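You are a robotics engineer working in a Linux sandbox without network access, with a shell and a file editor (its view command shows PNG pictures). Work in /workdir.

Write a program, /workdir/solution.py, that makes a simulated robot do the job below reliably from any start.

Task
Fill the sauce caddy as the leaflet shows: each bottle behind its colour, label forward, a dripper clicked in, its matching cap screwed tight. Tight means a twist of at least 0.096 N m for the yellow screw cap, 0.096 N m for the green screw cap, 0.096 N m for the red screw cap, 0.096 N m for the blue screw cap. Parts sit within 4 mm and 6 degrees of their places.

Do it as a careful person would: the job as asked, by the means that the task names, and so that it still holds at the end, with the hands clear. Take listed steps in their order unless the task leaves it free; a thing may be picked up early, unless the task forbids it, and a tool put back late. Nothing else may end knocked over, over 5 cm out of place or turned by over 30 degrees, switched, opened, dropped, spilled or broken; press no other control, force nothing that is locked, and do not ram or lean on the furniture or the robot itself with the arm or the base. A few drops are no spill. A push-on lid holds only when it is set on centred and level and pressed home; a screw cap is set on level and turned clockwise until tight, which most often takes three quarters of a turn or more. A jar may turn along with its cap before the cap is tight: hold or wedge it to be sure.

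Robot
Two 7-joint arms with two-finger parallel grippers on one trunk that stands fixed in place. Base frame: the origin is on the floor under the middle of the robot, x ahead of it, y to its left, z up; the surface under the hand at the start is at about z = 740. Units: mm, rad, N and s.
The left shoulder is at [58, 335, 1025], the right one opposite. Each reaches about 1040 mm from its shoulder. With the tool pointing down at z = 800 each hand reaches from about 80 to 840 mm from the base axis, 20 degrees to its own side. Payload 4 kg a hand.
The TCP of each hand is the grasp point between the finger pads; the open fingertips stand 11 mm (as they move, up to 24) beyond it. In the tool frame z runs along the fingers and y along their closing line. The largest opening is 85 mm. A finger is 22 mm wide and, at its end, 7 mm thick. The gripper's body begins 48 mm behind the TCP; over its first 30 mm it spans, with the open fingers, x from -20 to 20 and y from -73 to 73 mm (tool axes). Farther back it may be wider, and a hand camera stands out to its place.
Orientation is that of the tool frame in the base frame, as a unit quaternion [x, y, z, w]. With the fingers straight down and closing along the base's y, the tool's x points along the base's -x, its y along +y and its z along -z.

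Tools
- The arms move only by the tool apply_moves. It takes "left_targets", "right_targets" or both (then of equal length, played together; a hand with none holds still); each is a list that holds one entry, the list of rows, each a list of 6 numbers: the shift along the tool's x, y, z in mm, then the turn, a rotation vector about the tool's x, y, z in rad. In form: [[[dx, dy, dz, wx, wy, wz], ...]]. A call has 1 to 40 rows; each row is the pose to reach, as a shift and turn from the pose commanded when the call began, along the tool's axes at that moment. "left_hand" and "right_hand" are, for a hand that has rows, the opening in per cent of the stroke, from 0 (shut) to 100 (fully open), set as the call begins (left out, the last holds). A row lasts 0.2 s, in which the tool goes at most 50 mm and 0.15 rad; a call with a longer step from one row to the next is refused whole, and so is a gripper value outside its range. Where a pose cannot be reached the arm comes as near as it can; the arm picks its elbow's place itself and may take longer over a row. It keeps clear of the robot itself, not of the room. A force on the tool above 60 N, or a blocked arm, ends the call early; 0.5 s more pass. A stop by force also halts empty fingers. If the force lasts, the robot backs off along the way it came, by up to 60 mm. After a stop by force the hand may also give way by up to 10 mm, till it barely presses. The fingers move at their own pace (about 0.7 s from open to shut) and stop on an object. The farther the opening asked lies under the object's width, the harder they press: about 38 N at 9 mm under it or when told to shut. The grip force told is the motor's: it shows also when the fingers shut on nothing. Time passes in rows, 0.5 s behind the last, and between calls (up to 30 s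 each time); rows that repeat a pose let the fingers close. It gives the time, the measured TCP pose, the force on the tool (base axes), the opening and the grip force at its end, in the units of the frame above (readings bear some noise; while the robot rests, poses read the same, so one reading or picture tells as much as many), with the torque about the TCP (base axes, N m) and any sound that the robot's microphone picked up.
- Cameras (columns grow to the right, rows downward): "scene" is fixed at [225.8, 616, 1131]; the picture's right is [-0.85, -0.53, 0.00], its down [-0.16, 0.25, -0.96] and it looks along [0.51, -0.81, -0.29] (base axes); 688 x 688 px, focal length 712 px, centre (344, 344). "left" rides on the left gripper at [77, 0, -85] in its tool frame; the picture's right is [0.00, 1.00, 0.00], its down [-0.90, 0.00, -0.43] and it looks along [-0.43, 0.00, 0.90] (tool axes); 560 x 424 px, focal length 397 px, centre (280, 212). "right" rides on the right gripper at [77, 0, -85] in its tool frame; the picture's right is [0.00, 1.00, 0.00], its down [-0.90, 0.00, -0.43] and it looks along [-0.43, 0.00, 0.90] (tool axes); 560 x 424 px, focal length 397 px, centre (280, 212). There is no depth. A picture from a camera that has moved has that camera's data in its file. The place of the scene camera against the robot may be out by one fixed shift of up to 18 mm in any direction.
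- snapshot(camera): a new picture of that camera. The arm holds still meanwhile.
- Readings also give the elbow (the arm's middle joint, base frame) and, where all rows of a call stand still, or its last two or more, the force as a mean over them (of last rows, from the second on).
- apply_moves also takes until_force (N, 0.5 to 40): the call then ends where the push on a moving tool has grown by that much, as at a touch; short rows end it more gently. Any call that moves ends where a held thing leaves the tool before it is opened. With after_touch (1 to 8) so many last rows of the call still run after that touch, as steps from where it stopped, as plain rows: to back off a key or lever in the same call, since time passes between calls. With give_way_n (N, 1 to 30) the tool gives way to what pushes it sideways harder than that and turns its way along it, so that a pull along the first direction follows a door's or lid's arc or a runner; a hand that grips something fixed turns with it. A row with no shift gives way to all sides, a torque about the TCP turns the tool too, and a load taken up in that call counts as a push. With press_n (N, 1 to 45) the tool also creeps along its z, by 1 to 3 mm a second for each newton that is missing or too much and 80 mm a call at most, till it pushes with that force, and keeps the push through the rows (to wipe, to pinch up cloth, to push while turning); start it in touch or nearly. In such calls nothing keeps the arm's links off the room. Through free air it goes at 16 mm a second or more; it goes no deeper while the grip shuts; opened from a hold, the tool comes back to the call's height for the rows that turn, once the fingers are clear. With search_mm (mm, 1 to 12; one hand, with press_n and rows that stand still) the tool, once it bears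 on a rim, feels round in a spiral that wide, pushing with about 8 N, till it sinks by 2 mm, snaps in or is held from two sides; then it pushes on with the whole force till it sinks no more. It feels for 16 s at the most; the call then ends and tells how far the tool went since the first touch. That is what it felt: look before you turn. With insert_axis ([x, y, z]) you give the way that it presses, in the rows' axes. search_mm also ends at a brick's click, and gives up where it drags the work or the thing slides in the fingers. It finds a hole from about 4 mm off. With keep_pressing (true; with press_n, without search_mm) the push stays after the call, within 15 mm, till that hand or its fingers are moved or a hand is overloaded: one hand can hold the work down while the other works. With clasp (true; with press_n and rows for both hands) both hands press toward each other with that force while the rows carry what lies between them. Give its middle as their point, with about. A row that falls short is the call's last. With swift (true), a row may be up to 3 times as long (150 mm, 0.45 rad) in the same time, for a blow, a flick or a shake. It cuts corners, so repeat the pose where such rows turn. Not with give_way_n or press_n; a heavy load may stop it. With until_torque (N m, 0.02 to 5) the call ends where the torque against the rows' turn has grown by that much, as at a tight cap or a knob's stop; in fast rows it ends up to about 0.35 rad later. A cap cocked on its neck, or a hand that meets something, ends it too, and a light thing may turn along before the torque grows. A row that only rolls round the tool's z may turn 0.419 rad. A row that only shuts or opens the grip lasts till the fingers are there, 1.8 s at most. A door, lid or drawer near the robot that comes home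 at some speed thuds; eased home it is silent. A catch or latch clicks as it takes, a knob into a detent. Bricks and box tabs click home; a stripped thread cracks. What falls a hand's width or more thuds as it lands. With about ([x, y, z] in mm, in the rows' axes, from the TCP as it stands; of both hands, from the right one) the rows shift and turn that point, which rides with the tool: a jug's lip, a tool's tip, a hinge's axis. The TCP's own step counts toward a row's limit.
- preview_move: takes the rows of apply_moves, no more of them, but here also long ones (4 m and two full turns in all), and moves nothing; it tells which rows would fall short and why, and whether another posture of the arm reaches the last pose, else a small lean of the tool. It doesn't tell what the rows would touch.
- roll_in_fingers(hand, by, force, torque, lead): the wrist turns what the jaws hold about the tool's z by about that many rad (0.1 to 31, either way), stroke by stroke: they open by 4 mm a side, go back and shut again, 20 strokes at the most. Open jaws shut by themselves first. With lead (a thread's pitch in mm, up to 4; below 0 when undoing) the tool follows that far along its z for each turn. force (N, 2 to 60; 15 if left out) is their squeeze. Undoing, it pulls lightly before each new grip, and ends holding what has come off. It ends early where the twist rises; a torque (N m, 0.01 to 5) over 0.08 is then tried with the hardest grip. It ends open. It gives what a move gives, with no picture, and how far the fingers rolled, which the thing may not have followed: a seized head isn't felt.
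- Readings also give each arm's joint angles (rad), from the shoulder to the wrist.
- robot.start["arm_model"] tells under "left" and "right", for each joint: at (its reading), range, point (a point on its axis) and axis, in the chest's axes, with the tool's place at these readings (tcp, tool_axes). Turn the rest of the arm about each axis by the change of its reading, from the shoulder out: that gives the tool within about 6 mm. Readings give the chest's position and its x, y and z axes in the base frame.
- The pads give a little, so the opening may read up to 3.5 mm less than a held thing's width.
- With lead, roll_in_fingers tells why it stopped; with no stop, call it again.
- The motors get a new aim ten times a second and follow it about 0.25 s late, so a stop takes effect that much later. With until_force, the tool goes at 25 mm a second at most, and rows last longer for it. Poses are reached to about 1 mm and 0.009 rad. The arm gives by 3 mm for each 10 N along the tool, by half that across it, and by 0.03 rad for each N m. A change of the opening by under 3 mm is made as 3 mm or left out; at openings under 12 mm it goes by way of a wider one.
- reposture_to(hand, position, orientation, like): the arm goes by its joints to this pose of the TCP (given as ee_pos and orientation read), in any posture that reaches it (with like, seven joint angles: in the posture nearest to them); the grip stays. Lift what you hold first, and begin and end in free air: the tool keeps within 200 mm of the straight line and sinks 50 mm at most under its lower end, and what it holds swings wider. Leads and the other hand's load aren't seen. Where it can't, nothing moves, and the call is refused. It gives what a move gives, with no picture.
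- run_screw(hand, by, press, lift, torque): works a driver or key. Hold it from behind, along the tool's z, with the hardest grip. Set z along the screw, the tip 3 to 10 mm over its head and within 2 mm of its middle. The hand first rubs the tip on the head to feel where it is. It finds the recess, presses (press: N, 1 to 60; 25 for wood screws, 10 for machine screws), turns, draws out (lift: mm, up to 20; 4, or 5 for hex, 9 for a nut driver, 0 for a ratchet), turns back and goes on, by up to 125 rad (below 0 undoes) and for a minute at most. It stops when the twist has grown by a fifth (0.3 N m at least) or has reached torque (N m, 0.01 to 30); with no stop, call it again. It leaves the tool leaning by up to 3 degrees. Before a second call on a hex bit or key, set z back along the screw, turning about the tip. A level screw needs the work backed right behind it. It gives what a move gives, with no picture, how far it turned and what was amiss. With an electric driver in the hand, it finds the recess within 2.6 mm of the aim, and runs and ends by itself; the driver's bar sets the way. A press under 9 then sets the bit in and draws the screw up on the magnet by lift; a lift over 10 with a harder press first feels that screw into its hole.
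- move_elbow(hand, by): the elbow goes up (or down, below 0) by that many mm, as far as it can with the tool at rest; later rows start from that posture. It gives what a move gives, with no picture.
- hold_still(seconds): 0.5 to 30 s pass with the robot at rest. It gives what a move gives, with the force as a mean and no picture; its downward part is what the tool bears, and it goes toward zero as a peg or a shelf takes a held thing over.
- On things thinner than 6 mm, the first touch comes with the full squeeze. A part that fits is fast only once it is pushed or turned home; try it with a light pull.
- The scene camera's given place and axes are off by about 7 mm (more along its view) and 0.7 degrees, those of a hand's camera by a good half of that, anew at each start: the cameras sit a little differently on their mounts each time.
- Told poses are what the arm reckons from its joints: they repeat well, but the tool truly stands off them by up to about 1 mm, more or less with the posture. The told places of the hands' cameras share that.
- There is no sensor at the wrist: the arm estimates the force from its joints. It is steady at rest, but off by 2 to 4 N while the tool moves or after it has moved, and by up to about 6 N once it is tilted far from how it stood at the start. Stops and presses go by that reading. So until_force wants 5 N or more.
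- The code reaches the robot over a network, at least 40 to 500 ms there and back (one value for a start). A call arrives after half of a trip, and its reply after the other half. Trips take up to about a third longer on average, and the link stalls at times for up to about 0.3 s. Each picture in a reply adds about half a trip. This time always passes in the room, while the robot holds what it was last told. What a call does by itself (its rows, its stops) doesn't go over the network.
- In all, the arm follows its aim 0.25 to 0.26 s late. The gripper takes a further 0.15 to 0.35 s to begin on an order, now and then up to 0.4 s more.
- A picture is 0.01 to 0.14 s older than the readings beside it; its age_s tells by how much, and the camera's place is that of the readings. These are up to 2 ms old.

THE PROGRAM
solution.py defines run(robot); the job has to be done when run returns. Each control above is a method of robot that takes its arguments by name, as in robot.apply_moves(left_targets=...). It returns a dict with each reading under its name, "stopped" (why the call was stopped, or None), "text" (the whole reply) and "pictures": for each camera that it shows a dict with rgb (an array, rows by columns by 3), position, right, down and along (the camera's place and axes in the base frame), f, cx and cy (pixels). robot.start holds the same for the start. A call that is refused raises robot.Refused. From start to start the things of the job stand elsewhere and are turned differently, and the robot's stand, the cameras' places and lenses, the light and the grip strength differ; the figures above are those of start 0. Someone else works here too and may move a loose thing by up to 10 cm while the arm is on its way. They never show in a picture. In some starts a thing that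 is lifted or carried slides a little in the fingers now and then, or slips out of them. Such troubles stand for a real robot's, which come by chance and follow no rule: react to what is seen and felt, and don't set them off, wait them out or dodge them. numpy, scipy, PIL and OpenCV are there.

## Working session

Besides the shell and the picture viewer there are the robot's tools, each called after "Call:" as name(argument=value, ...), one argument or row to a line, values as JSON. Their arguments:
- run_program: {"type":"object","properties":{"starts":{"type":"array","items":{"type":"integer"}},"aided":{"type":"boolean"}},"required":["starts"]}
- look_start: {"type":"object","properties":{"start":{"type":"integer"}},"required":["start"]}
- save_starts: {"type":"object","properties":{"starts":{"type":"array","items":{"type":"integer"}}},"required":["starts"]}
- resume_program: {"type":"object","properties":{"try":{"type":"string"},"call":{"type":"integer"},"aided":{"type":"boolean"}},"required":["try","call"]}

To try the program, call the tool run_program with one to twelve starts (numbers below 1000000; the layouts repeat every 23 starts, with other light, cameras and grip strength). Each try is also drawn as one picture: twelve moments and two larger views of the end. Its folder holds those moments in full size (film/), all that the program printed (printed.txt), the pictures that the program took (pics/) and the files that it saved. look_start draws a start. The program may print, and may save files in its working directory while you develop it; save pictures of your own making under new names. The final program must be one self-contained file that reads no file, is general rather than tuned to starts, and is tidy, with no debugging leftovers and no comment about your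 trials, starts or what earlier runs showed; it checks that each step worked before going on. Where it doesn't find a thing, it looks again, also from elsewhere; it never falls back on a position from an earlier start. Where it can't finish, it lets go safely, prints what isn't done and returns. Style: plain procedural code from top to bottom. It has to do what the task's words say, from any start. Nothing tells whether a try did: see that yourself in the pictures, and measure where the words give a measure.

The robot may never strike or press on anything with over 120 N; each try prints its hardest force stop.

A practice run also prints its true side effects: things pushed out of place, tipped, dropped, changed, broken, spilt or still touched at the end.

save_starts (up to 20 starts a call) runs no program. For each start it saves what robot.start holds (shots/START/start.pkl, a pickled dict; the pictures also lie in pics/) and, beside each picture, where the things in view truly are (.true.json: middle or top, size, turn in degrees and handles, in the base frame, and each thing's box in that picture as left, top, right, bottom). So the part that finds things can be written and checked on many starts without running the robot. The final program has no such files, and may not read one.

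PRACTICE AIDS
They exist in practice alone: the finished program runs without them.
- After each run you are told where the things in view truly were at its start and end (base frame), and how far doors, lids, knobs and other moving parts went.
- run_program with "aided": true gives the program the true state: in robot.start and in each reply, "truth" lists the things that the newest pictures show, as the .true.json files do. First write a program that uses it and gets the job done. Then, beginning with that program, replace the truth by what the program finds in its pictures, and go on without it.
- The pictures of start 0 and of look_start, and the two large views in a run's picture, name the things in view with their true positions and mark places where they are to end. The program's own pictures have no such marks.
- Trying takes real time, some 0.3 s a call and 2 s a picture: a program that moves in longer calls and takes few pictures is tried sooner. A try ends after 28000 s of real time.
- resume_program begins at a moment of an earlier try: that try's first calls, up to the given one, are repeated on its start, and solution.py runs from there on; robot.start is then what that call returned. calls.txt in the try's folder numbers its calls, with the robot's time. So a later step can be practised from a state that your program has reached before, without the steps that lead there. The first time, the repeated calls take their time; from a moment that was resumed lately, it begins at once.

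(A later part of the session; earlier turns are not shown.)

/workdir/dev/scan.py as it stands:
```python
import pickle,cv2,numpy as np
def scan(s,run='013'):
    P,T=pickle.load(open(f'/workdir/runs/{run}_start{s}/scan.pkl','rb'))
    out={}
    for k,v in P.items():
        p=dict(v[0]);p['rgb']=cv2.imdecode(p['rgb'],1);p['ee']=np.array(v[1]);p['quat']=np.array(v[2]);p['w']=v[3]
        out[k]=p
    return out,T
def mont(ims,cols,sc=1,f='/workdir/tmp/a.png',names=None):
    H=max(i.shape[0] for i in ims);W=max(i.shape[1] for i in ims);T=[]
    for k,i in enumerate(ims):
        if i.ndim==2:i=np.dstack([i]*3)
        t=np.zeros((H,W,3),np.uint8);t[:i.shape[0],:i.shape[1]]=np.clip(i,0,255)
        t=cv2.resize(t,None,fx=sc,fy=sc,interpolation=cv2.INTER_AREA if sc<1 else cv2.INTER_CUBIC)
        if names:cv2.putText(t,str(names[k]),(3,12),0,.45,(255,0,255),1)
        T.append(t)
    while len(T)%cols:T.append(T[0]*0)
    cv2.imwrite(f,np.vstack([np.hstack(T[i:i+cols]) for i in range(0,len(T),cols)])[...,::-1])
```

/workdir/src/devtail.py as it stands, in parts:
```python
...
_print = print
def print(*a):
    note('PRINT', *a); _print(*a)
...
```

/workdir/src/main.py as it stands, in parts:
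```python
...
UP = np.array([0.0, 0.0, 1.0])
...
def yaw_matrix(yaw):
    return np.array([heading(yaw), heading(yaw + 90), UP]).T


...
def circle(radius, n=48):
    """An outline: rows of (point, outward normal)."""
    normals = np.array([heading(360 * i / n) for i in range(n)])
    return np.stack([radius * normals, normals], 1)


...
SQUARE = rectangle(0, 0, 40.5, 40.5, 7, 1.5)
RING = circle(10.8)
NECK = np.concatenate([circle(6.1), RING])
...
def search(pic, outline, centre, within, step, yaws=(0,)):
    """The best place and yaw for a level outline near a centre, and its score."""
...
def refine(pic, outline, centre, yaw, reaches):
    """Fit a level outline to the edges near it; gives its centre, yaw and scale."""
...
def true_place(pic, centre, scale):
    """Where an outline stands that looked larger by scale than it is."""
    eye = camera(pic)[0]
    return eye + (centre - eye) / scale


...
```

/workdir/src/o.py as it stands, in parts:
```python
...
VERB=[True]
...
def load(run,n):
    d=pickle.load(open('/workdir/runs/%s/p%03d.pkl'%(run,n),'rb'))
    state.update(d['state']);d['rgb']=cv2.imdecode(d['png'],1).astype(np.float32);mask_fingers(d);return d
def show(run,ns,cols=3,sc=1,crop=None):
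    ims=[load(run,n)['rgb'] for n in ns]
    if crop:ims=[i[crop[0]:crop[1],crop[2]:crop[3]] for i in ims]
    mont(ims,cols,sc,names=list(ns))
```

View /workdir/tmp/a.png

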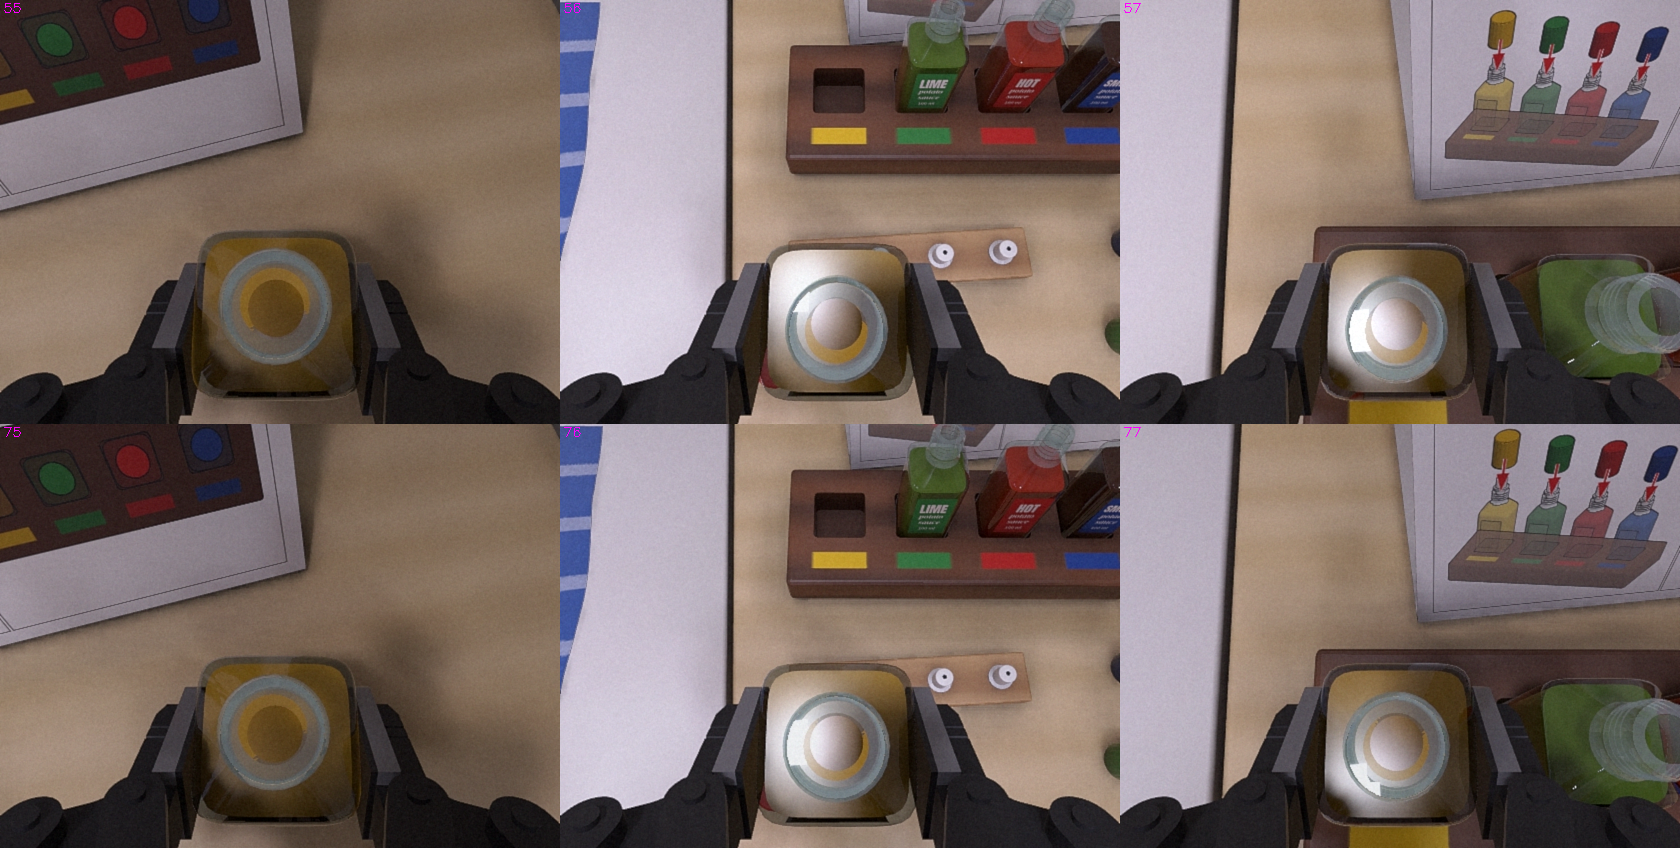

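```bash
cd /workdir/runs/014_start1; grep -E '^(113|114|115|116|117|118|119) ' moves.txt | cut -c1-420; sed -n '115,119p' calls.txt | cut -c1-300; awk '$1>=556 && $1<=600' moves.txt | cut -d'J' -f1; cat printed.txt
```

```text
113 apply t159.6 [666.6, -329.6, 817.6] F[4.2, 0.0, 0.0] T[-0.06, 0.47, 0.23] w56.4 0.0 J[0.757, 1.215, 1.332, 2.053, -2.149, 1.086, 1.604] E[355.0, -64.8, 1165.1]  
115 apply t161.9 [666.7, -330.0, 817.9] F[4.5, 0.0, 0.1] T[-0.07, 0.46, 0.17] w42.2 36.4 J[0.757, 1.215, 1.332, 2.053, -2.149, 1.087, 1.604] E[354.9, -65.1, 1166.1]  
117 apply t163.9 [666.6, -330.8, 933.6] F[5.2, -1.0, -2.2] T[-0.13, 0.34, 0.16] w24.1 1.9 J[0.826, 0.979, 1.503, 1.979, -1.798, 1.049, 1.415] E[307.9, -78.1, 1254.1] stopped in row 5 (right hand): the held thing left the tool; the commanded pose is now the measured one 
118 apply t165.8 [666.1, -330.6, 955.7] F[3.1, 0.4, -2.2] T[-0.14, 0.27, -0.09] w0.0 30.5 J[0.843, 0.939, 1.534, 1.955, -1.73, 1.045, 1.367] E[297.0, -80.9, 1268.1]  
119 apply t167.6 [600.8, -264.9, 1015.6] F[5.3, -0.7, 0.5] T[0.12, 0.66, 0.21] w85.3 0.1 J[1.162, 0.857, 1.782, 1.932, -1.347, 1.08, 0.97] E[200.0, -39.0, 1295.0]  
115 161.9 s apply_moves
116 162.2 s snapshot
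117 163.9 s apply_moves
118 165.8 s apply_moves
119 167.6 s apply_moves
557 apply t800.9 [775.1, 111.6, 891.7] F[3.4, 1.5, -0.2] T[-0.26, 0.4, 0.27] w28.6 17.8 
558 apply t802.2 [773.1, 113.3, 891.4] F[4.0, 1.0, 2.2] T[-0.32, 0.47, 0.26] w28.6 17.7 
559 apply t803.7 [772.2, 114.6, 891.3] F[4.2, 0.7, 2.3] T[-0.13, 0.39, 0.17] w28.6 17.8 
560 apply t805.1 [772.2, 117.1, 891.2] F[1.7, -0.5, 2.7] T[-0.02, 0.42, 0.17] w28.6 17.5 
561 apply t806.1 [772.2, 116.8, 891.2] F[2.7, 0.7, 0.6] T[0.0, 0.38, 0.13] w28.6 17.3 
562 apply t808.0 [772.4, 116.6, 891.3] F[3.4, -0.1, -0.5] T[-0.07, 0.47, 0.03] w38.4 0.0 
563 apply t810.8 [775.1, 111.5, 891.4] F[4.6, -0.1, -1.0] T[-0.03, 0.53, 0.49] w38.4 0.1 
564 move_ t812.9 [775.2, 110.9, 890.3] F[4.8, -0.2, -2.5] T[0.0, 0.33, 0.53] w38.4 0.0 
565 apply t814.1 [774.9, 111.6, 891.9] F[5.6, -1.3, -2.6] T[0.13, 0.47, 0.58] w38.4 0.0 
567 apply t816.6 [775.0, 111.3, 891.8] F[4.1, 2.0, -1.1] T[-0.22, 0.53, 0.36] w28.9 24.2 
568 apply t818.0 [773.0, 113.1, 891.4] F[3.8, 1.0, 1.7] T[-0.1, 0.51, 0.43] w28.9 23.3 
569 apply t819.9 [773.7, 114.2, 891.8] F[7.4, 2.7, 2.9] T[-0.24, 0.61, 0.22] w28.6 19.5 
570 apply t821.5 [773.2, 116.8, 891.1] F[5.1, 1.0, 2.4] T[0.1, 0.25, 0.4] w28.9 20.4 
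571 apply t822.5 [773.2, 116.8, 891.1] F[5.8, 0.5, 0.6] T[0.07, 0.23, 0.38] w28.9 20.7 
572 apply t824.6 [772.7, 116.4, 891.9] F[4.5, -0.1, -1.7] T[-0.08, 0.23, 0.13] w38.1 0.1 
573 apply t827.3 [774.8, 111.1, 890.1] F[4.1, 1.7, -0.3] T[-0.3, 0.56, 0.23] w38.1 0.0 
574 move_ t829.3 [774.7, 111.3, 890.0] F[4.5, 0.1, 0.1] T[-0.13, 0.59, 0.4] w38.1 0.0 
575 apply t830.4 [774.9, 110.3, 890.7] F[5.0, 2.1, -0.7] T[-0.37, 0.53, 0.34] w38.1 0.1 
577 apply t833.0 [774.5, 110.8, 890.3] F[3.3, 1.2, -1.2] T[-0.33, 0.58, 0.4] w28.6 21.1 
578 apply t834.3 [773.0, 113.0, 890.2] F[3.7, 0.8, 2.3] T[0.05, 0.52, 0.68] w28.6 22.3 
579 apply t836.0 [772.8, 114.6, 890.5] F[2.7, 2.2, -1.0] T[-0.11, 0.22, 0.2] w28.6 21.5 
580 apply t837.4 [772.9, 117.1, 890.0] F[2.5, 0.4, 1.9] T[-0.06, 0.36, 0.42] w28.9 22.4 
581 apply t838.4 [772.9, 117.0, 890.0] F[2.8, 0.9, -0.1] T[-0.09, 0.34, 0.37] w28.9 22.1 
582 apply t840.4 [773.1, 116.2, 890.8] F[3.6, -0.5, -1.2] T[-0.01, 0.24, 0.14] w38.1 0.0 
583 apply t843.2 [774.8, 110.8, 891.3] F[5.4, 0.7, -1.6] T[-0.25, 0.49, 0.34] w38.1 0.1 
584 move_ t845.4 [774.9, 110.5, 890.1] F[4.1, 1.4, -1.4] T[-0.07, 0.36, 0.38] w38.1 0.1 
585 apply t846.5 [774.6, 111.2, 891.5] F[5.0, -0.2, -1.3] T[0.05, 0.56, 0.42] w38.1 0.2 
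587 apply t848.9 [774.5, 111.4, 891.3] F[4.7, 0.2, -1.3] T[0.0, 0.54, 0.41] w28.6 20.8 
588 apply t850.2 [773.4, 113.5, 891.1] F[4.0, -0.3, 2.0] T[0.04, 0.39, 0.64] w28.6 21.5 
589 apply t851.6 [771.9, 114.4, 891.1] F[1.9, -1.1, 3.0] T[0.02, 0.35, 0.43] w28.6 21.7 
590 apply t853.1 [772.8, 117.2, 890.9] F[2.3, -1.1, 1.1] T[0.12, 0.27, 0.38] w28.9 22.2 
591 apply t854.0 [772.9, 117.1, 890.9] F[2.7, -0.6, -1.5] T[0.15, 0.18, 0.36] w28.9 21.9 
592 apply t856.0 [772.3, 115.8, 890.7] F[3.4, -1.4, -1.6] T[0.08, 0.17, 0.13] w38.1 0.1 
593 apply t859.4 [775.4, 110.8, 890.8] F[3.8, 1.2, 0.2] T[-0.29, 0.56, 0.37] w38.1 0.0 
594 move_ t861.4 [775.0, 110.9, 889.5] F[5.3, 2.2, 0.2] T[-0.43, 0.61, 0.34] w38.1 0.0 
595 apply t862.6 [775.2, 110.8, 891.7] F[6.1, 2.0, -0.9] T[-0.36, 0.61, 0.36] w38.1 0.2 
597 apply t865.7 [774.9, 111.0, 891.4] F[6.2, 1.9, -0.7] T[-0.35, 0.59, 0.39] w28.6 21.3 
598 apply t867.2 [773.7, 113.8, 891.7] F[5.1, 2.0, 1.1] T[-0.17, 0.59, 0.41] w28.6 21.6 
599 apply t868.6 [772.9, 115.2, 891.5] F[4.6, 0.8, 2.3] T[-0.14, 0.45, 0.44] w28.6 21.0 
600 apply t870.0 [773.0, 117.1, 891.2] F[2.3, -3.0, 2.3] T[0.22, 0.35, 0.53] w28.9 22.1 
Trying again: the bottle slipped out of the fingers
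Trying again: the yellow bottle did not go into its pocket
seated ['yellow', 'green', 'red', 'blue'] fitted ['yellow', 'green', 'red', 'blue'] capped ['yellow', 'green', 'red', 'blue']
calls 1157 pics 187 clock 1778.5 real 2330
```

```bash
cd /workdir/runs/014_start1; grep -E 'round|gripped|carried|oblique|pick|touch' notes.txt | awk -F/ '$1>316' | grep -v 'round 48' | cut -c1-200 | head -70; cat /workdir/dev/reach.py | head -40
```

```text
319/84 pick dripper [638 143  32] 25 9.947
322/85 round 72 [637.99 142.88  32.  ] 0.943 0.948
327/86 round 72 [637.36 143.08  32.  ] 0.676 0.998
329/87 round 72 [637.37 142.94  32.  ] 0.458 1.004
329/87 gripped ([637.37 142.94  32.  ] 1.004)
332/88 round 72 [726.79  97.8  201.33] 0.530 1.010
332/88 carried [-2.67  0.26 15.07] [-3.06 -0.4  14.72]
332/88 oblique [778.26 116.91 119.  ] [778.76 117.13 119.  ]
337/88 touch 0 0 143.450
345/89 pick dripper [637  47  32] 25 9.968
348/90 round 72 [636.12  47.32  32.  ] 0.792 0.937
353/91 round 72 [635.99  46.98  32.  ] 0.728 1.006
355/92 round 72 [635.81  47.44  32.  ] 0.502 1.012
355/92 gripped ([635.81  47.44  32.  ] 1.012)
358/93 round 72 [719.64  33.73 202.76] 0.488 1.006
358/93 carried [-2.11  0.51 13.81] [-2.41 -0.25 13.54]
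358/93 oblique [772.68  48.13 119.  ] [774.09  48.75 119.  ]
363/93 touch 0 0 143.463
373/94 pick dripper [636  -1  32] 20 9.980
377/95 round 72 [635.63  -1.1   32.  ] 0.776 0.945
382/96 round 72 [635.46  -1.09  32.  ] 0.830 1.001
384/97 round 72 [635.85  -1.74  32.  ] 0.493 1.003
384/97 gripped ([635.85  -1.74  32.  ] 1.003)
387/98 round 72 [715.75 -34.43 202.33] 0.505 1.010
387/98 carried [-2.4  -0.35 14.55] [-2.2  -0.03 14.73]
387/98 oblique [768.51 -19.9  119.  ] [770.1  -19.46 119.  ]
392/98 touch 0 0 143.319
399/99 pick dripper [637  95  32] 25 9.988
403/100 round 72 [636.83  95.41  32.  ] 0.873 0.965
408/101 round 72 [636.74  94.83  32.  ] 0.660 0.998
410/102 round 72 [636.35  95.63  32.  ] 0.511 1.014
410/102 gripped ([636.35  95.63  32.  ] 1.014)
414/103 round 72 [ 710.41 -101.69  202.84] 0.539 1.019
414/103 carried [-2.61  0.64 14.48] [-2.74 -0.08 14.36]
414/103 oblique [763.69 -87.84 119.  ] [765.01 -87.21 119.  ]
419/103 touch 0 0 143.132
428/104 round 72 [778.54 115.29 142.  ] 0.847 0.981
428/104 pick cap [576  70  34] 25 9.968
439/107 gripped ([575.54  69.11  34.  ] 0.993)
442/108 carried [ 2.6  -0.21  6.82] [2.01 0.12 6.29]
442/108 round 72 [778.26 115.34 142.  ] 0.942 0.935
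442/108 oblique [778.54 115.29 142.  ] ([778.26 115.34 142.  ] 0.935)
447/108 cap touch 152.607 (3.100 0.000 1.500)
632/127 round 72 [772.63  47.53 142.  ] 0.813 0.983
632/127 pick cap [566 -90  34] 20 9.960
644/130 gripped ([564.93 -90.87  34.  ] 0.993)
648/131 carried [ 1.84 -0.04  7.51] [ 1.41 -0.03  7.13]
648/131 round 72 [772.74  48.11 142.  ] 0.947 0.953
648/131 oblique [772.63  47.53 142.  ] ([772.74  48.11 142.  ] 0.953)
653/131 cap touch 159.984 (4.600 1.500 1.900)
808/147 round 72 [767.35 -20.53 142.  ] 0.880 0.982
808/147 pick cap [567 176  34] 30 9.968
820/150 gripped ([566.2  175.97  34.  ] 0.992)
824/151 carried [2.28 0.11 7.4 ] [2.08 0.41 7.23]
824/151 round 72 [767.28 -20.02 142.  ] 0.948 0.952
824/151 oblique [767.35 -20.53 142.  ] ([767.28 -20.02 142.  ] 0.952)
829/151 cap touch 152.560 (3.700 2.300 1.300)
984/167 round 72 [763.57 -88.18 142.  ] 0.865 0.983
984/167 pick cap [ 637 -115   34] 15 9.991
996/170 gripped ([ 636.65 -115.17   34.  ] 0.992)
1000/171 carried [1.61 0.23 7.55] [1.19 0.2  7.18]
1000/171 round 72 [763.36 -88.24 142.  ] 0.937 0.962
1000/171 oblique [763.57 -88.18 142.  ] ([763.36 -88.24 142.  ] 0.962)
1005/171 cap touch 152.702 (4.300 1.800 0.400)
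import json,numpy as np
def truth(s):
    T={}
    for c in('scene','right','left'):
        for t in json.load(open(f'shots/{s}/pics/000_{c}.true.json'))['things']:
            T[(t['name'],tuple(t['centre']))]=t
    return list(T.values())
if __name__=='__main__':
  for th in (35,40,45,50,55):
    print('pitch',th)
    out={}
    for s in range(23):
        c=[t for t in truth(s) if t['name']=='sauce caddy'][0]
        a=np.radians(c['yaw']+90);f=np.array([np.cos(a),np.sin(a)]);l=np.array([-f[1],f[0]])
        for i in range(4):
            p=np.array(c['centre'][:2])+13*f+(99-66*i)*l
            for h,sy in(('L',335),('R',-335)):
                ok=[]
                for y in range(-90,91):
                    b=a+np.radians(y);t=np.radians(th)
                    w=np.r_[p-310*np.sin(t)*np.array([np.cos(b),np.sin(b)]),885+310*np.cos(t)]
                    if np.linalg.norm(w-[58,sy,1025])<722: ok.append(y)
                out.setdefault((i,h),[]).append((min(ok),max(ok)) if ok else (99,-99))
    for k,v in out.items():
        v=np.array(v);print('  ',k,'worst',v[:,0].max(),v[:,1].min(),'median',np.median(v,0))
```

```bash
cd /workdir; cat > tmp/q.py <<'E'
exec(open('/workdir/src/o.py').read())
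VERB[0]=False
R='014_start1'
def frame(pic):
    return yaw_matrix(np.degrees(np.arctan2(pic['tool'][1,2],pic['tool'][0,2])))
for n in (20,21,22,27,28,29,48,49,50,55,56,57,58,63,75,76,77,78,79):
    pic=load(R,n);F=frame(pic)
    p=pic['tcp']+F@[7,0,109-77]
    best=max(((search(pic,NECK,p+(3-d)*UP,9,0.6),d) for d in range(0,16,3)),key=lambda a:a[0][2])
    (c,_,sc),d=best
    c2,_,s=refine(pic,RING,c-3*UP,0,(1.6,1,0.8))
    ring=true_place(pic,c2,s)
    yaw=np.degrees(np.arctan2(F[1,0],F[0,0]))
    q,_,s3=search(pic,SQUARE,pic['tcp']+F@[7,0,3-d],5,0.6,(yaw,))
    q2,yw,s2=refine(pic,SQUARE,q,yaw,(2.5,2))
    b,_,s4=refine(pic,circle(6.1),c+4*UP,0,(1.2,.8))
    _print(n,'pitch %.1f'%np.degrees(np.arccos(-pic['tool'][2,2])),'d',d,'sc %.2f'%sc,'ring',(ring-pic['tcp'])@F,'%.3f'%s,'square',(q2-pic['tcp'])@F,'%.3f %.2f'%(s2,s3),'bore',(b-pic['tcp'])@F,'%.3f'%s4, [(t['centre'],t['tilt']) for t in pic['truth'] if 'bottle' in t['name'] and np.linalg.norm(np.array(t['centre'][:2])-pic['tcp'][:2])<30], pic['tcp'])
E
python tmp/q.py
```

```text
20 pitch 42.3 d 0 sc 0.81 ring [ 7.16 -0.07 33.25] 1.016 square [8.23 6.58 3.  ] 1.029 0.48 bore [ 7.02 -0.05 39.  ] 1.003 [([574.0, -181.0, 798.0], 0)] [ 566.6  -181.1    76.44]
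21 pitch 42.1 d 0 sc 0.65 ring [ 7.41 -0.02 32.68] 1.009 square [8.48 0.37 3.  ] 1.029 0.45 bore [ 7.25  0.05 39.  ] 1.005 [([589.0, 62.0, 936.0], 0)] [582.1   62.2  214.44]
22 pitch 41.9 d 0 sc 0.80 ring [ 7.4   0.1  33.09] 1.014 square [8.96 7.09 3.  ] 1.062 0.49 bore [ 7.23  0.1  39.  ] 1.002 [([773.0, 49.0, 839.0], 0)] [766.7   49.4  117.44]
27 pitch 42.2 d 3 sc 0.86 ring [ 6.92 -0.16 30.12] 1.014 square [ 6.06 -3.95  0.  ] 1.023 0.53 bore [ 6.84  0.37 36.  ] 1.015 [([687.0, -174.0, 798.0], 0)] [ 681.   -172.5    77.14]
28 pitch 41.7 d 0 sc 0.77 ring [ 6.94 -0.36 30.49] 0.981 square [7.88 5.94 3.  ] 1.016 0.52 bore [ 6.93 -0.13 39.  ] 0.991 [([582.0, -6.0, 936.0], 1)] [575.5   -5.3  215.54]
29 pitch 41.9 d 3 sc 0.85 ring [ 6.93 -0.01 32.4 ] 1.044 square [6.79 4.07 0.  ] 0.992 0.56 bore [ 6.89  0.   36.  ] 1.033 [([769.0, -20.0, 839.0], 0)] [762.3  -19.7  118.24]
48 pitch 42.0 d 3 sc 0.95 ring [ 6.72  0.11 32.67] 1.047 square [ 6.06 -3.65  0.  ] 1.021 0.53 bore [ 6.96  0.15 36.  ] 1.007 [([677.0, -331.0, 798.0], 0)] [ 670.5  -331.4    77.04]
49 pitch 42.1 d 0 sc 0.79 ring [ 6.62 -0.6  32.14] 1.002 square [7.8  4.97 3.  ] 1.022 0.54 bore [ 6.42 -0.51 39.  ] 0.994 [([578.0, -73.0, 936.0], 0)] [571.9  -71.8  214.94]
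50 pitch 41.9 d 3 sc 0.88 ring [ 6.55 -0.49 30.84] 1.023 square [7.67 7.58 0.  ] 1.103 0.39 bore [ 6.67 -0.2  36.  ] 1.021 [([763.0, -87.0, 839.0], 0)] [756.9  -86.9  118.14]
55 pitch 42.0 d 3 sc 0.84 ring [ 6.85  0.19 32.82] 1.049 square [ 6.34 -2.2   0.  ] 1.025 0.49 bore [ 7.14  0.27 36.  ] 1.016 [([774.0, -285.0, 798.0], 0)] [ 767.9  -283.7    76.84]
56 pitch 42.1 d 9 sc 0.56 ring [ 2.42 -0.96 18.96] 0.956 square [ 5.54  2.3  -6.  ] 0.965 0.52 bore [ 2.22 -0.43 30.  ] 0.990 [([592.0, 130.0, 926.0], 5)] [585.2  131.5  214.24]
57 pitch 42.3 d 3 sc 0.64 ring [ 1.32  1.96 28.74] 0.997 square [5.25 0.71 0.  ] 0.913 0.46 bore [ 1.74  2.54 36.  ] 1.007 [([778.0, 117.0, 832.0], 5)] [771.4  117.2  120.44]
58 pitch 42.3 d 0 sc 0.63 ring [ 1.58  1.69 29.66] 0.971 square [8.35 3.79 3.  ] 1.040 0.44 bore [ 1.76  1.98 39.  ] 0.999 [([779.0, 117.0, 832.0], 5)] [772.1  117.3  120.34]
63 pitch 42.5 d 3 sc 0.62 ring [ 1.44  1.79 32.37] 1.043 square [4.76 1.05 0.  ] 0.933 0.49 bore [ 1.42  2.44 36.  ] 0.967 [([777.0, 117.0, 832.0], 5)] [769.9  117.4  119.94]
75 pitch 42.0 d 6 sc 0.83 ring [ 6.5   0.12 32.38] 1.082 square [ 6.01 -3.53 -3.  ] 1.047 0.52 bore [ 6.78  0.36 33.  ] 1.058 [([780.0, -286.0, 798.0], 0)] [ 774.1  -284.7    77.34]
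76 pitch 41.9 d 9 sc 0.55 ring [ 3.69 -0.39 23.05] 1.001 square [ 5.64 -6.84 -6.  ] 1.002 0.47 bore [ 3.74 -0.57 30.  ] 0.973 [([592.0, 130.0, 931.0], 3)] [585.3  130.3  216.04]
77 pitch 41.9 d 12 sc 0.61 ring [ 4.02 -0.22 23.86] 1.045 square [ 5.63  3.8  -9.  ] 1.024 0.51 bore [ 4.43 -0.19 27.  ] 0.922 [([778.0, 117.0, 834.0], 3)] [771.8  116.6  118.34]
78 pitch 42.1 d 15 sc 0.59 ring [ 4.04  0.1  24.64] 1.089 square [  5.69   6.54 -12.  ] 1.051 0.39 bore [ 4.08  0.15 24.  ] 0.919 [([779.0, 117.0, 833.0], 3)] [772.4  117.5  117.34]
79 pitch 41.9 d 12 sc 0.63 ring [ 4.25 -0.22 24.52] 1.053 square [ 5.71  6.16 -9.  ] 1.024 0.50 bore [ 4.61 -0.02 27.  ] 0.922 [([777.0, 117.0, 834.0], 3)] [770.8  117.5  118.54]
```

```bash
cd /workdir; cat > tmp/q.py <<'E'
import re,numpy as np
np.set_printoptions(precision=2,suppress=True,linewidth=200)
L=[]
for l in open('/workdir/runs/014_start1/moves.txt'):
    m=re.match(r'(\d+) (\w+) t([\d.]+) (\[.*?\]) F(\[.*?\]) T(\[.*?\]) w([\d.]+) ([-\d.]+) J(\[.*?\]) E(\[.*?\])',l)
    L.append([int(m[1]),m[2],float(m[3]),*[np.array(eval(m[i])) for i in (4,5,6)],float(m[7]),float(m[8]),np.array(eval(m[9])),np.array(eval(m[10]))])
S=np.array([58,-335,1025.])
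for i in range(3,len(L)):
    a,b,c=L[i-2],L[i-1],L[i]
    if 27<b[6]<30 and c[6]>36 and c[0]>440:
        dF=b[4]-c[4];dT=b[5]-c[5];dp=b[3]-c[3]
        print(c[0],'dT',dT,'dF',dF,'dp',dp,'Tz at end %.2f'%a[5][2],'ff',b[7], 'E',c[9], L[i+1][9], L[i+2][1])
E
python tmp/q.py | cut -c1-190 | awk 'NR<=34 || NR%3==0'
```

```text
452 dT [0.19 0.41 0.03] dF [-0.7  0.5  3.1] dp [-0.2  1.2  0.8] Tz at end 0.21 ff 36.5 E [ 280.    23.  1089.2] [ 361.9 -131.1 1241.2] move_
462 dT [ 0.08 -0.21  0.08] dF [ 0.   0.8 -0.1] dp [0.  0.2 0.4] Tz at end 0.17 ff 21.1 E [ 281.    23.8 1079.9] [ 352.2 -108.1 1230.9] move_
472 dT [ 0.23 -0.22  0.2 ] dF [-1.  -0.8  1.8] dp [-0.5  1.1 -0.2] Tz at end 0.30 ff 21.2 E [ 281.    23.1 1083.9] [ 355.  -115.7 1234.8] move_
482 dT [ 0.19 -0.1   0.05] dF [-0.7 -0.5  1.1] dp [-0.4  0.   0. ] Tz at end 0.16 ff 18.1 E [ 278.    26.1 1079.1] [ 352.9 -109.9 1231. ] move_
492 dT [ 0.12 -0.07  0.12] dF [-0.4  0.1  1.6] dp [-0.1  0.3  0. ] Tz at end 0.27 ff 23.6 E [ 281.2   23.9 1080.9] [ 352.  -107.1 1231.2] move_
502 dT [ 0.13 -0.13  0.18] dF [-0.6 -0.2  1.1] dp [-0.4  0.9  0.2] Tz at end 0.20 ff 21.4 E [ 280.    21.  1099.1] [ 368.9 -148.  1244.9] move_
512 dT [0.17 0.03 0.16] dF [-0.3 -0.7  1.3] dp [-0.5  0.   0.1] Tz at end 0.12 ff 20.2 E [ 278.9   25.  1081.1] [ 355.  -114.  1234.2] move_
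522 dT [ 0.1   0.12 -0.03] dF [-0.3  0.7  1.4] dp [-0.6  0.9  0.3] Tz at end 0.12 ff 21.8 E [ 279.    25.2 1082. ] [ 355.  -113.4 1232.1] move_
532 dT [ 0.07 -0.09 -0.08] dF [0.3 1.  0.4] dp [-1.5  0.4 -0.9] Tz at end 0.07 ff 18.2 E [ 279.9   25.  1082.1] [ 356.1 -116.8 1234. ] move_
542 dT [-0.01  0.16  0.05] dF [0.7 2.  1.4] dp [-0.7  0.6 -0.1] Tz at end 0.23 ff 20.4 E [ 282.1   23.  1079. ] [ 354.  -111.2 1230.9] move_
552 dT [ 0.02  0.1  -0.12] dF [-0.2  1.5  0.5] dp [-0.5  0.5 -0.1] Tz at end 0.13 ff 21.5 E [ 279.9   25.1 1079.1] [ 354.1 -109.9 1230.9] move_
562 dT [ 0.07 -0.09  0.1 ] dF [-0.7  0.8  1.1] dp [-0.2  0.2 -0.1] Tz at end 0.17 ff 17.3 E [ 279.    25.9 1079. ] [ 354.  -111.1 1232.1] move_
572 dT [0.15 0.   0.25] dF [1.3 0.6 2.3] dp [ 0.5  0.4 -0.8] Tz at end 0.40 ff 20.7 E [ 278.9   25.  1080.9] [ 356.1 -114.  1231.9] move_
582 dT [-0.08  0.1   0.23] dF [-0.8  1.4  1.1] dp [-0.2  0.8 -0.8] Tz at end 0.42 ff 22.1 E [ 280.9   24.1 1081. ] [ 354.1 -115.  1235.1] move_
592 dT [0.07 0.01 0.23] dF [-0.7  0.8  0.1] dp [0.6 1.3 0.2] Tz at end 0.38 ff 21.9 E [ 279.    25.  1078.9] [ 353.9 -110.  1231. ] move_
602 dT [0.15 0.   0.45] dF [-2.2 -3.8 -1.1] dp [ 0.5 -0.2 -1.2] Tz at end 0.53 ff 21.5 E [ 281.    23.9 1080. ] [ 354.1 -112.3 1232. ] move_
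612 dT [0.13 0.07 0.36] dF [-1.3  0.9  1. ] dp [-0.8  1.  -0.9] Tz at end 0.36 ff 22.1 E [ 281.    24.3 1081.1] [ 352.8 -112.2 1233.9] move_
622 dT [ 0.19 -0.02  0.35] dF [0.  0.9 2.2] dp [-0.1  0.9 -0.3] Tz at end 0.41 ff 21.7 E [ 279.1   26.  1079.9] [ 356.2 -115.  1233.2] move_
658 dT [ 0.3  -0.08  0.01] dF [ 1.7 -0.1  1.5] dp [ 0.1 -0.4  0.5] Tz at end -0.09 ff 36.7 E [ 278.    26.1 1079.8] [ 365. -180. 1273.] move_
668 dT [ 0.1  -0.03  0.  ] dF [0.4 0.6 0.5] dp [0.  0.1 0.1] Tz at end 0.09 ff 20.5 E [ 275.    27.9 1078.1] [ 362.2 -169.8 1270. ] move_
678 dT [-0.09  0.09 -0.25] dF [0.6 3.5 1.5] dp [-0.4  1.1  0.2] Tz at end -0.14 ff 21.1 E [ 275.   29. 1075.] [ 361.1 -166.1 1270. ] move_
688 dT [0.22 0.18 0.06] dF [ 1.3 -0.9  1.6] dp [-0.3  0.1  0. ] Tz at end 0.06 ff 21.6 E [ 274.9   27.8 1074. ] [ 357.9 -161.9 1268.9] move_
698 dT [0.06 0.23 0.06] dF [1.6 0.4 0.6] dp [-0.7  0.7  0.2] Tz at end 0.10 ff 21.6 E [ 275.1   28.  1075.9] [ 363.1 -170.  1268.9] move_
708 dT [-0.1  -0.15 -0.04] dF [-1.8  1.8  0.3] dp [-0.5 -0.1 -0.1] Tz at end -0.01 ff 21.4 E [ 274.9   27.8 1075.1] [ 361.9 -168.1 1269.1] move_
718 dT [-0.13  0.06 -0.01] dF [-0.2  2.4  3.6] dp [0.  0.  0.6] Tz at end 0.01 ff 21.5 E [ 274.1   29.1 1075. ] [ 362.1 -166.9 1268.8] move_
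728 dT [0.19 0.18 0.11] dF [ 0.6 -0.2  2.9] dp [-1.5  1.   0.5] Tz at end 0.08 ff 21.8 E [ 274.3   29.  1073.1] [ 359.8 -162.  1266.9] move_
738 dT [ 0.24 -0.15  0.31] dF [-1.4 -0.4  2.2] dp [0.1 0.6 0.2] Tz at end 0.12 ff 21.4 E [ 275.1   28.  1076. ] [ 363.1 -171.  1268.8] move_
748 dT [ 0.19 -0.23  0.17] dF [-0.9  0.8  0.2] dp [0.6 1.7 0. ] Tz at end 0.14 ff 21.5 E [ 274.8   28.2 1077.1] [ 365.  -171.9 1268.8] move_
758 dT [-0.06 -0.01  0.13] dF [3.2 1.1 0.5] dp [ 1.6 -0.6 -0.5] Tz at end 0.09 ff 21.2 E [ 273.    30.  1075.1] [ 363.  -170.9 1269.1] move_
768 dT [0.22 0.05 0.32] dF [-1.7  1.3  1.8] dp [-0.7  0.9  0.2] Tz at end 0.26 ff 19.0 E [ 276.   28. 1074.] [ 364.1 -172.1 1268.9] move_
778 dT [-0.03  0.05  0.2 ] dF [2.3 2.5 1.5] dp [ 1.8 -0.7 -0.3] Tz at end 0.29 ff 20.4 E [ 276.8   27.  1075.8] [ 362.9 -172.1 1269.9] move_
788 dT [-0.07 -0.03  0.08] dF [3.6 2.3 0.7] dp [ 1.5 -0.5 -0.2] Tz at end 0.31 ff 20.8 E [ 276.    28.2 1075. ] [ 363.  -170.8 1269. ] move_
798 dT [0.02 0.02 0.07] dF [1.9 1.6 2. ] dp [ 1.6 -0.7 -0.3] Tz at end 0.17 ff 20.5 E [ 277.    26.9 1075. ] [ 362.9 -170.8 1269.2] move_
834 dT [0.   0.05 0.02] dF [4.1 0.8 2. ] dp [-0.1  0.7  0.9] Tz at end 0.05 ff 36.6 E [ 256.2   36.  1093.9] [ 362.  -210.9 1291.9] move_
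854 dT [0.24 0.01 0.26] dF [-0.8  1.1  1.7] dp [-0.5  1.5 -0.3] Tz at end 0.25 ff 21.0 E [ 254.    38.  1088.1] [ 360.  -195.9 1287.1] move_
884 dT [ 0.33 -0.03  0.16] dF [ 0.7 -0.2 -0.5] dp [-0.6  0.6  0. ] Tz at end 0.14 ff 21.2 E [ 255.   38. 1085.] [ 359.  -187.  1284.1] move_
914 dT [0.09 0.12 0.13] dF [-0.6  0.5  2.9] dp [-0.5  0.8  0.7] Tz at end 0.20 ff 17.5 E [ 254.    38.1 1086. ] [ 362.  -197.9 1285.9] move_
944 dT [-0.19 -0.12  0.08] dF [-1.1  4.9 -0.2] dp [-0.6  0.8 -0.9] Tz at end 0.35 ff 20.3 E [ 257.1   37.  1085. ] [ 360.1 -189.  1284.1] move_
974 dT [ 0.05 -0.3   0.42] dF [-2.4  0.1 -0.4] dp [-0.2  0.6 -0.5] Tz at end 0.42 ff 20.1 E [ 254.9   39.2 1082. ] [ 358.9 -187.9 1284.9] move_
1030 dT [0.39 0.14 0.24] dF [-1.2 -1.1  4.2] dp [-0.6  0.   0.4] Tz at end 0.05 ff 18.2 E [ 253.9   35.  1107. ] [ 361.1 -201.1 1289. ] move_
1060 dT [0.12 0.06 0.06] dF [-0.6  0.7  1.1] dp [0.  0.2 0.1] Tz at end 0.10 ff 20.8 E [ 254.1   33.8 1110.2] [ 363.8 -214.  1292.2] move_
1090 dT [ 0.18 -0.07  0.26] dF [-1.9 -0.2  0.2] dp [-0.6  0.9 -0.2] Tz at end 0.23 ff 20.8 E [ 255.9   34.1 1105.9] [ 361.9 -199.2 1287.1] move_
1120 dT [ 0.04 -0.22  0.18] dF [ 2.8  0.9 -0.2] dp [ 0.3  0.  -0.5] Tz at end 0.35 ff 21.2 E [ 253.9   33.9 1109. ] [ 363.1 -209.1 1291.1] move_
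1150 dT [-0.06  0.11  0.35] dF [-0.6  0.9  0.3] dp [-0.2  0.2 -0.7] Tz at end 0.39 ff 21.4 E [ 253.9   33.  1112. ] [ 365. -218. 1293.] move_
```

```bash
cd /workdir; cat > tmp/q.py <<'E'
exec(open('/workdir/src/o.py').read())
show('014_start1',[119,120,121,122,141,142,160,180],4,2,(210,424,170,390))
E
python tmp/q.py; grep -E 'cap at|stroke' runs/014_start1/notes.txt | sed -n '57,140p' | awk '{ if ($2=="stroke") printf "%s %s %s %s | ", $3,$4,$5,$6; else print $4,$5,$6,$7,$8,$9,$10,$11,$12,$13 }' | cut -c1-150
```

```text
770.000 [0.24 0.51 0.13] | [773.02 48.03 146.39] (((773.000 49.000 869.000) 47.000 0))  
840.000 [0.38 0.3 0.15] | [772.72 47.69 146.52] (((773.000 49.000 869.000) 47.000 0))  
910.000 [0.46 0.56 0.21] | [772.96 47.65 146.23] (((773.000 49.000 869.000) 47.000 0))  
980.000 [0.49 0.43 0.13] | [772.9 47.83 146.41] (((773.000 49.000 869.000) 47.000 0))  
1050.000 [0.3 0.53 0.12] | [772.91 47.59 146.4 ] (((773.000 49.000 869.000) 47.000 0)) 
70.000 [0.14 0.09 0.07] | [767.17 -20.48 151.38] (((767.000 -20.000 875.000) -39.000 0))  
140.000 [0.08 0.15 0.09] | [767.86 -20. 150.83] (((768.000 -19.000 874.000) -109.000 0))  
210.000 [0.24 0.22 0.14] | [767.7 -19.84 150.05] (((768.000 -19.000 874.000) -180.000 0))  
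280.000 [0.18 0.02 0.1 | [767.77 -19.84 149.65] (((768.000 -19.000 873.000) 111.000 0))  
350.000 [0.14 0.06 0.07] | [767.58 -20.04 149.31] (((768.000 -19.000 873.000) 41.000 0))  
420.000 [0.11 0.2 0.08] | [767.85 -19.93 148.63] (((768.000 -19.000 872.000) -29.000 0))  
490.000 [0.1 0.05 0.04] | [767.59 -19.68 146.73] (((768.000 -19.000 871.000) -98.000 0))  
560.000 [0.07 0.15 0.18] | [767.68 -19.99 147.44] (((768.000 -19.000 871.000) -168.000 0))  
630.000 [0.1 0.12 0.19] | [768.01 -20.11 146.51] (((768.000 -19.000 870.000) 123.000 0))  
700.000 [-0.02 0.1 0.05] | [767.62 -19.77 145.33] (((768.000 -19.000 870.000) 53.000 0))  
770.000 [0.31 0.3 0.32] | [767.65 -19.82 145.72] (((768.000 -19.000 869.000) 28.000 0))  
840.000 [0.3 0.19 0.3 | [768. -19.76 145.47] (((768.000 -19.000 869.000) 28.000 0))  
910.000 [0.33 0.34 0.38] | [767.66 -19.9 145.45] (((768.000 -19.000 869.000) 28.000 0))  
980.000 [0.27 0.49 0.34] | [767.93 -20.01 145.65] (((768.000 -19.000 869.000) 28.000 0))  
1050.000 [0.42 0.4 0.46] | [767.58 -19.82 146.38] (((768.000 -19.000 869.000) 28.000 0))  
70.000 [0.2 0.07 0.06] | [763.22 -88.49 151.67] (((763.000 -88.000 875.000) -29.000 0))  
140.000 [ 0.01 -0.03 | [762.76 -88.48 151.08] (((763.000 -88.000 874.000) -98.000 0))  
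210.000 [0.19 0.17 0.02] | [762.95 -88.04 150.37] (((763.000 -87.000 874.000) -168.000 0))  
280.000 [ 0.03 0.19 | [763.03 -88.09 149.43] (((763.000 -87.000 873.000) 123.000 0))  
350.000 [0.25 0.09 0.11] | [762.96 -87.86 149.14] (((763.000 -87.000 873.000) 53.000 0))  
420.000 [0.24 0.15 0.08] | [762.98 -88.1 148.54] (((763.000 -87.000 872.000) -18.000 0))  
490.000 [ 0.14 0.1 | [762.85 -88.29 148.23] (((763.000 -87.000 871.000) -88.000 0))  
560.000 [0.09 0.18 0.1 | [763.05 -88.06 147.8 ] (((763.000 -87.000 871.000) -158.000 0)) 
630.000 [0.23 0.15 0.16] | [763.06 -88.16 147.01] (((763.000 -87.000 870.000) 131.000 0))  
700.000 [0.25 0.31 0.09] | [763.23 -88.31 146.15] (((763.000 -87.000 870.000) 61.000 0))  
770.000 [0.39 0.25 0.26] | [763.02 -88.04 145.96] (((763.000 -87.000 869.000) 38.000 0))  
840.000 [0.48 0.22 0.28] | [762.85 -87.75 146.03] (((763.000 -87.000 869.000) 38.000 0))  
910.000 [0.54 0.38 0.3 | [762.9 -87.82 146.29] (((763.000 -87.000 869.000) 38.000 0))  
980.000 [0.46 0.28 0.34] | [763.06 -87.59 146.29] (((763.000 -87.000 869.000) 39.000 0))  
1050.000 [0.44 0.3 0.28] | [762.87 -87.8 146.63] (((763.000 -87.000 869.000) 38.000 0))  
```

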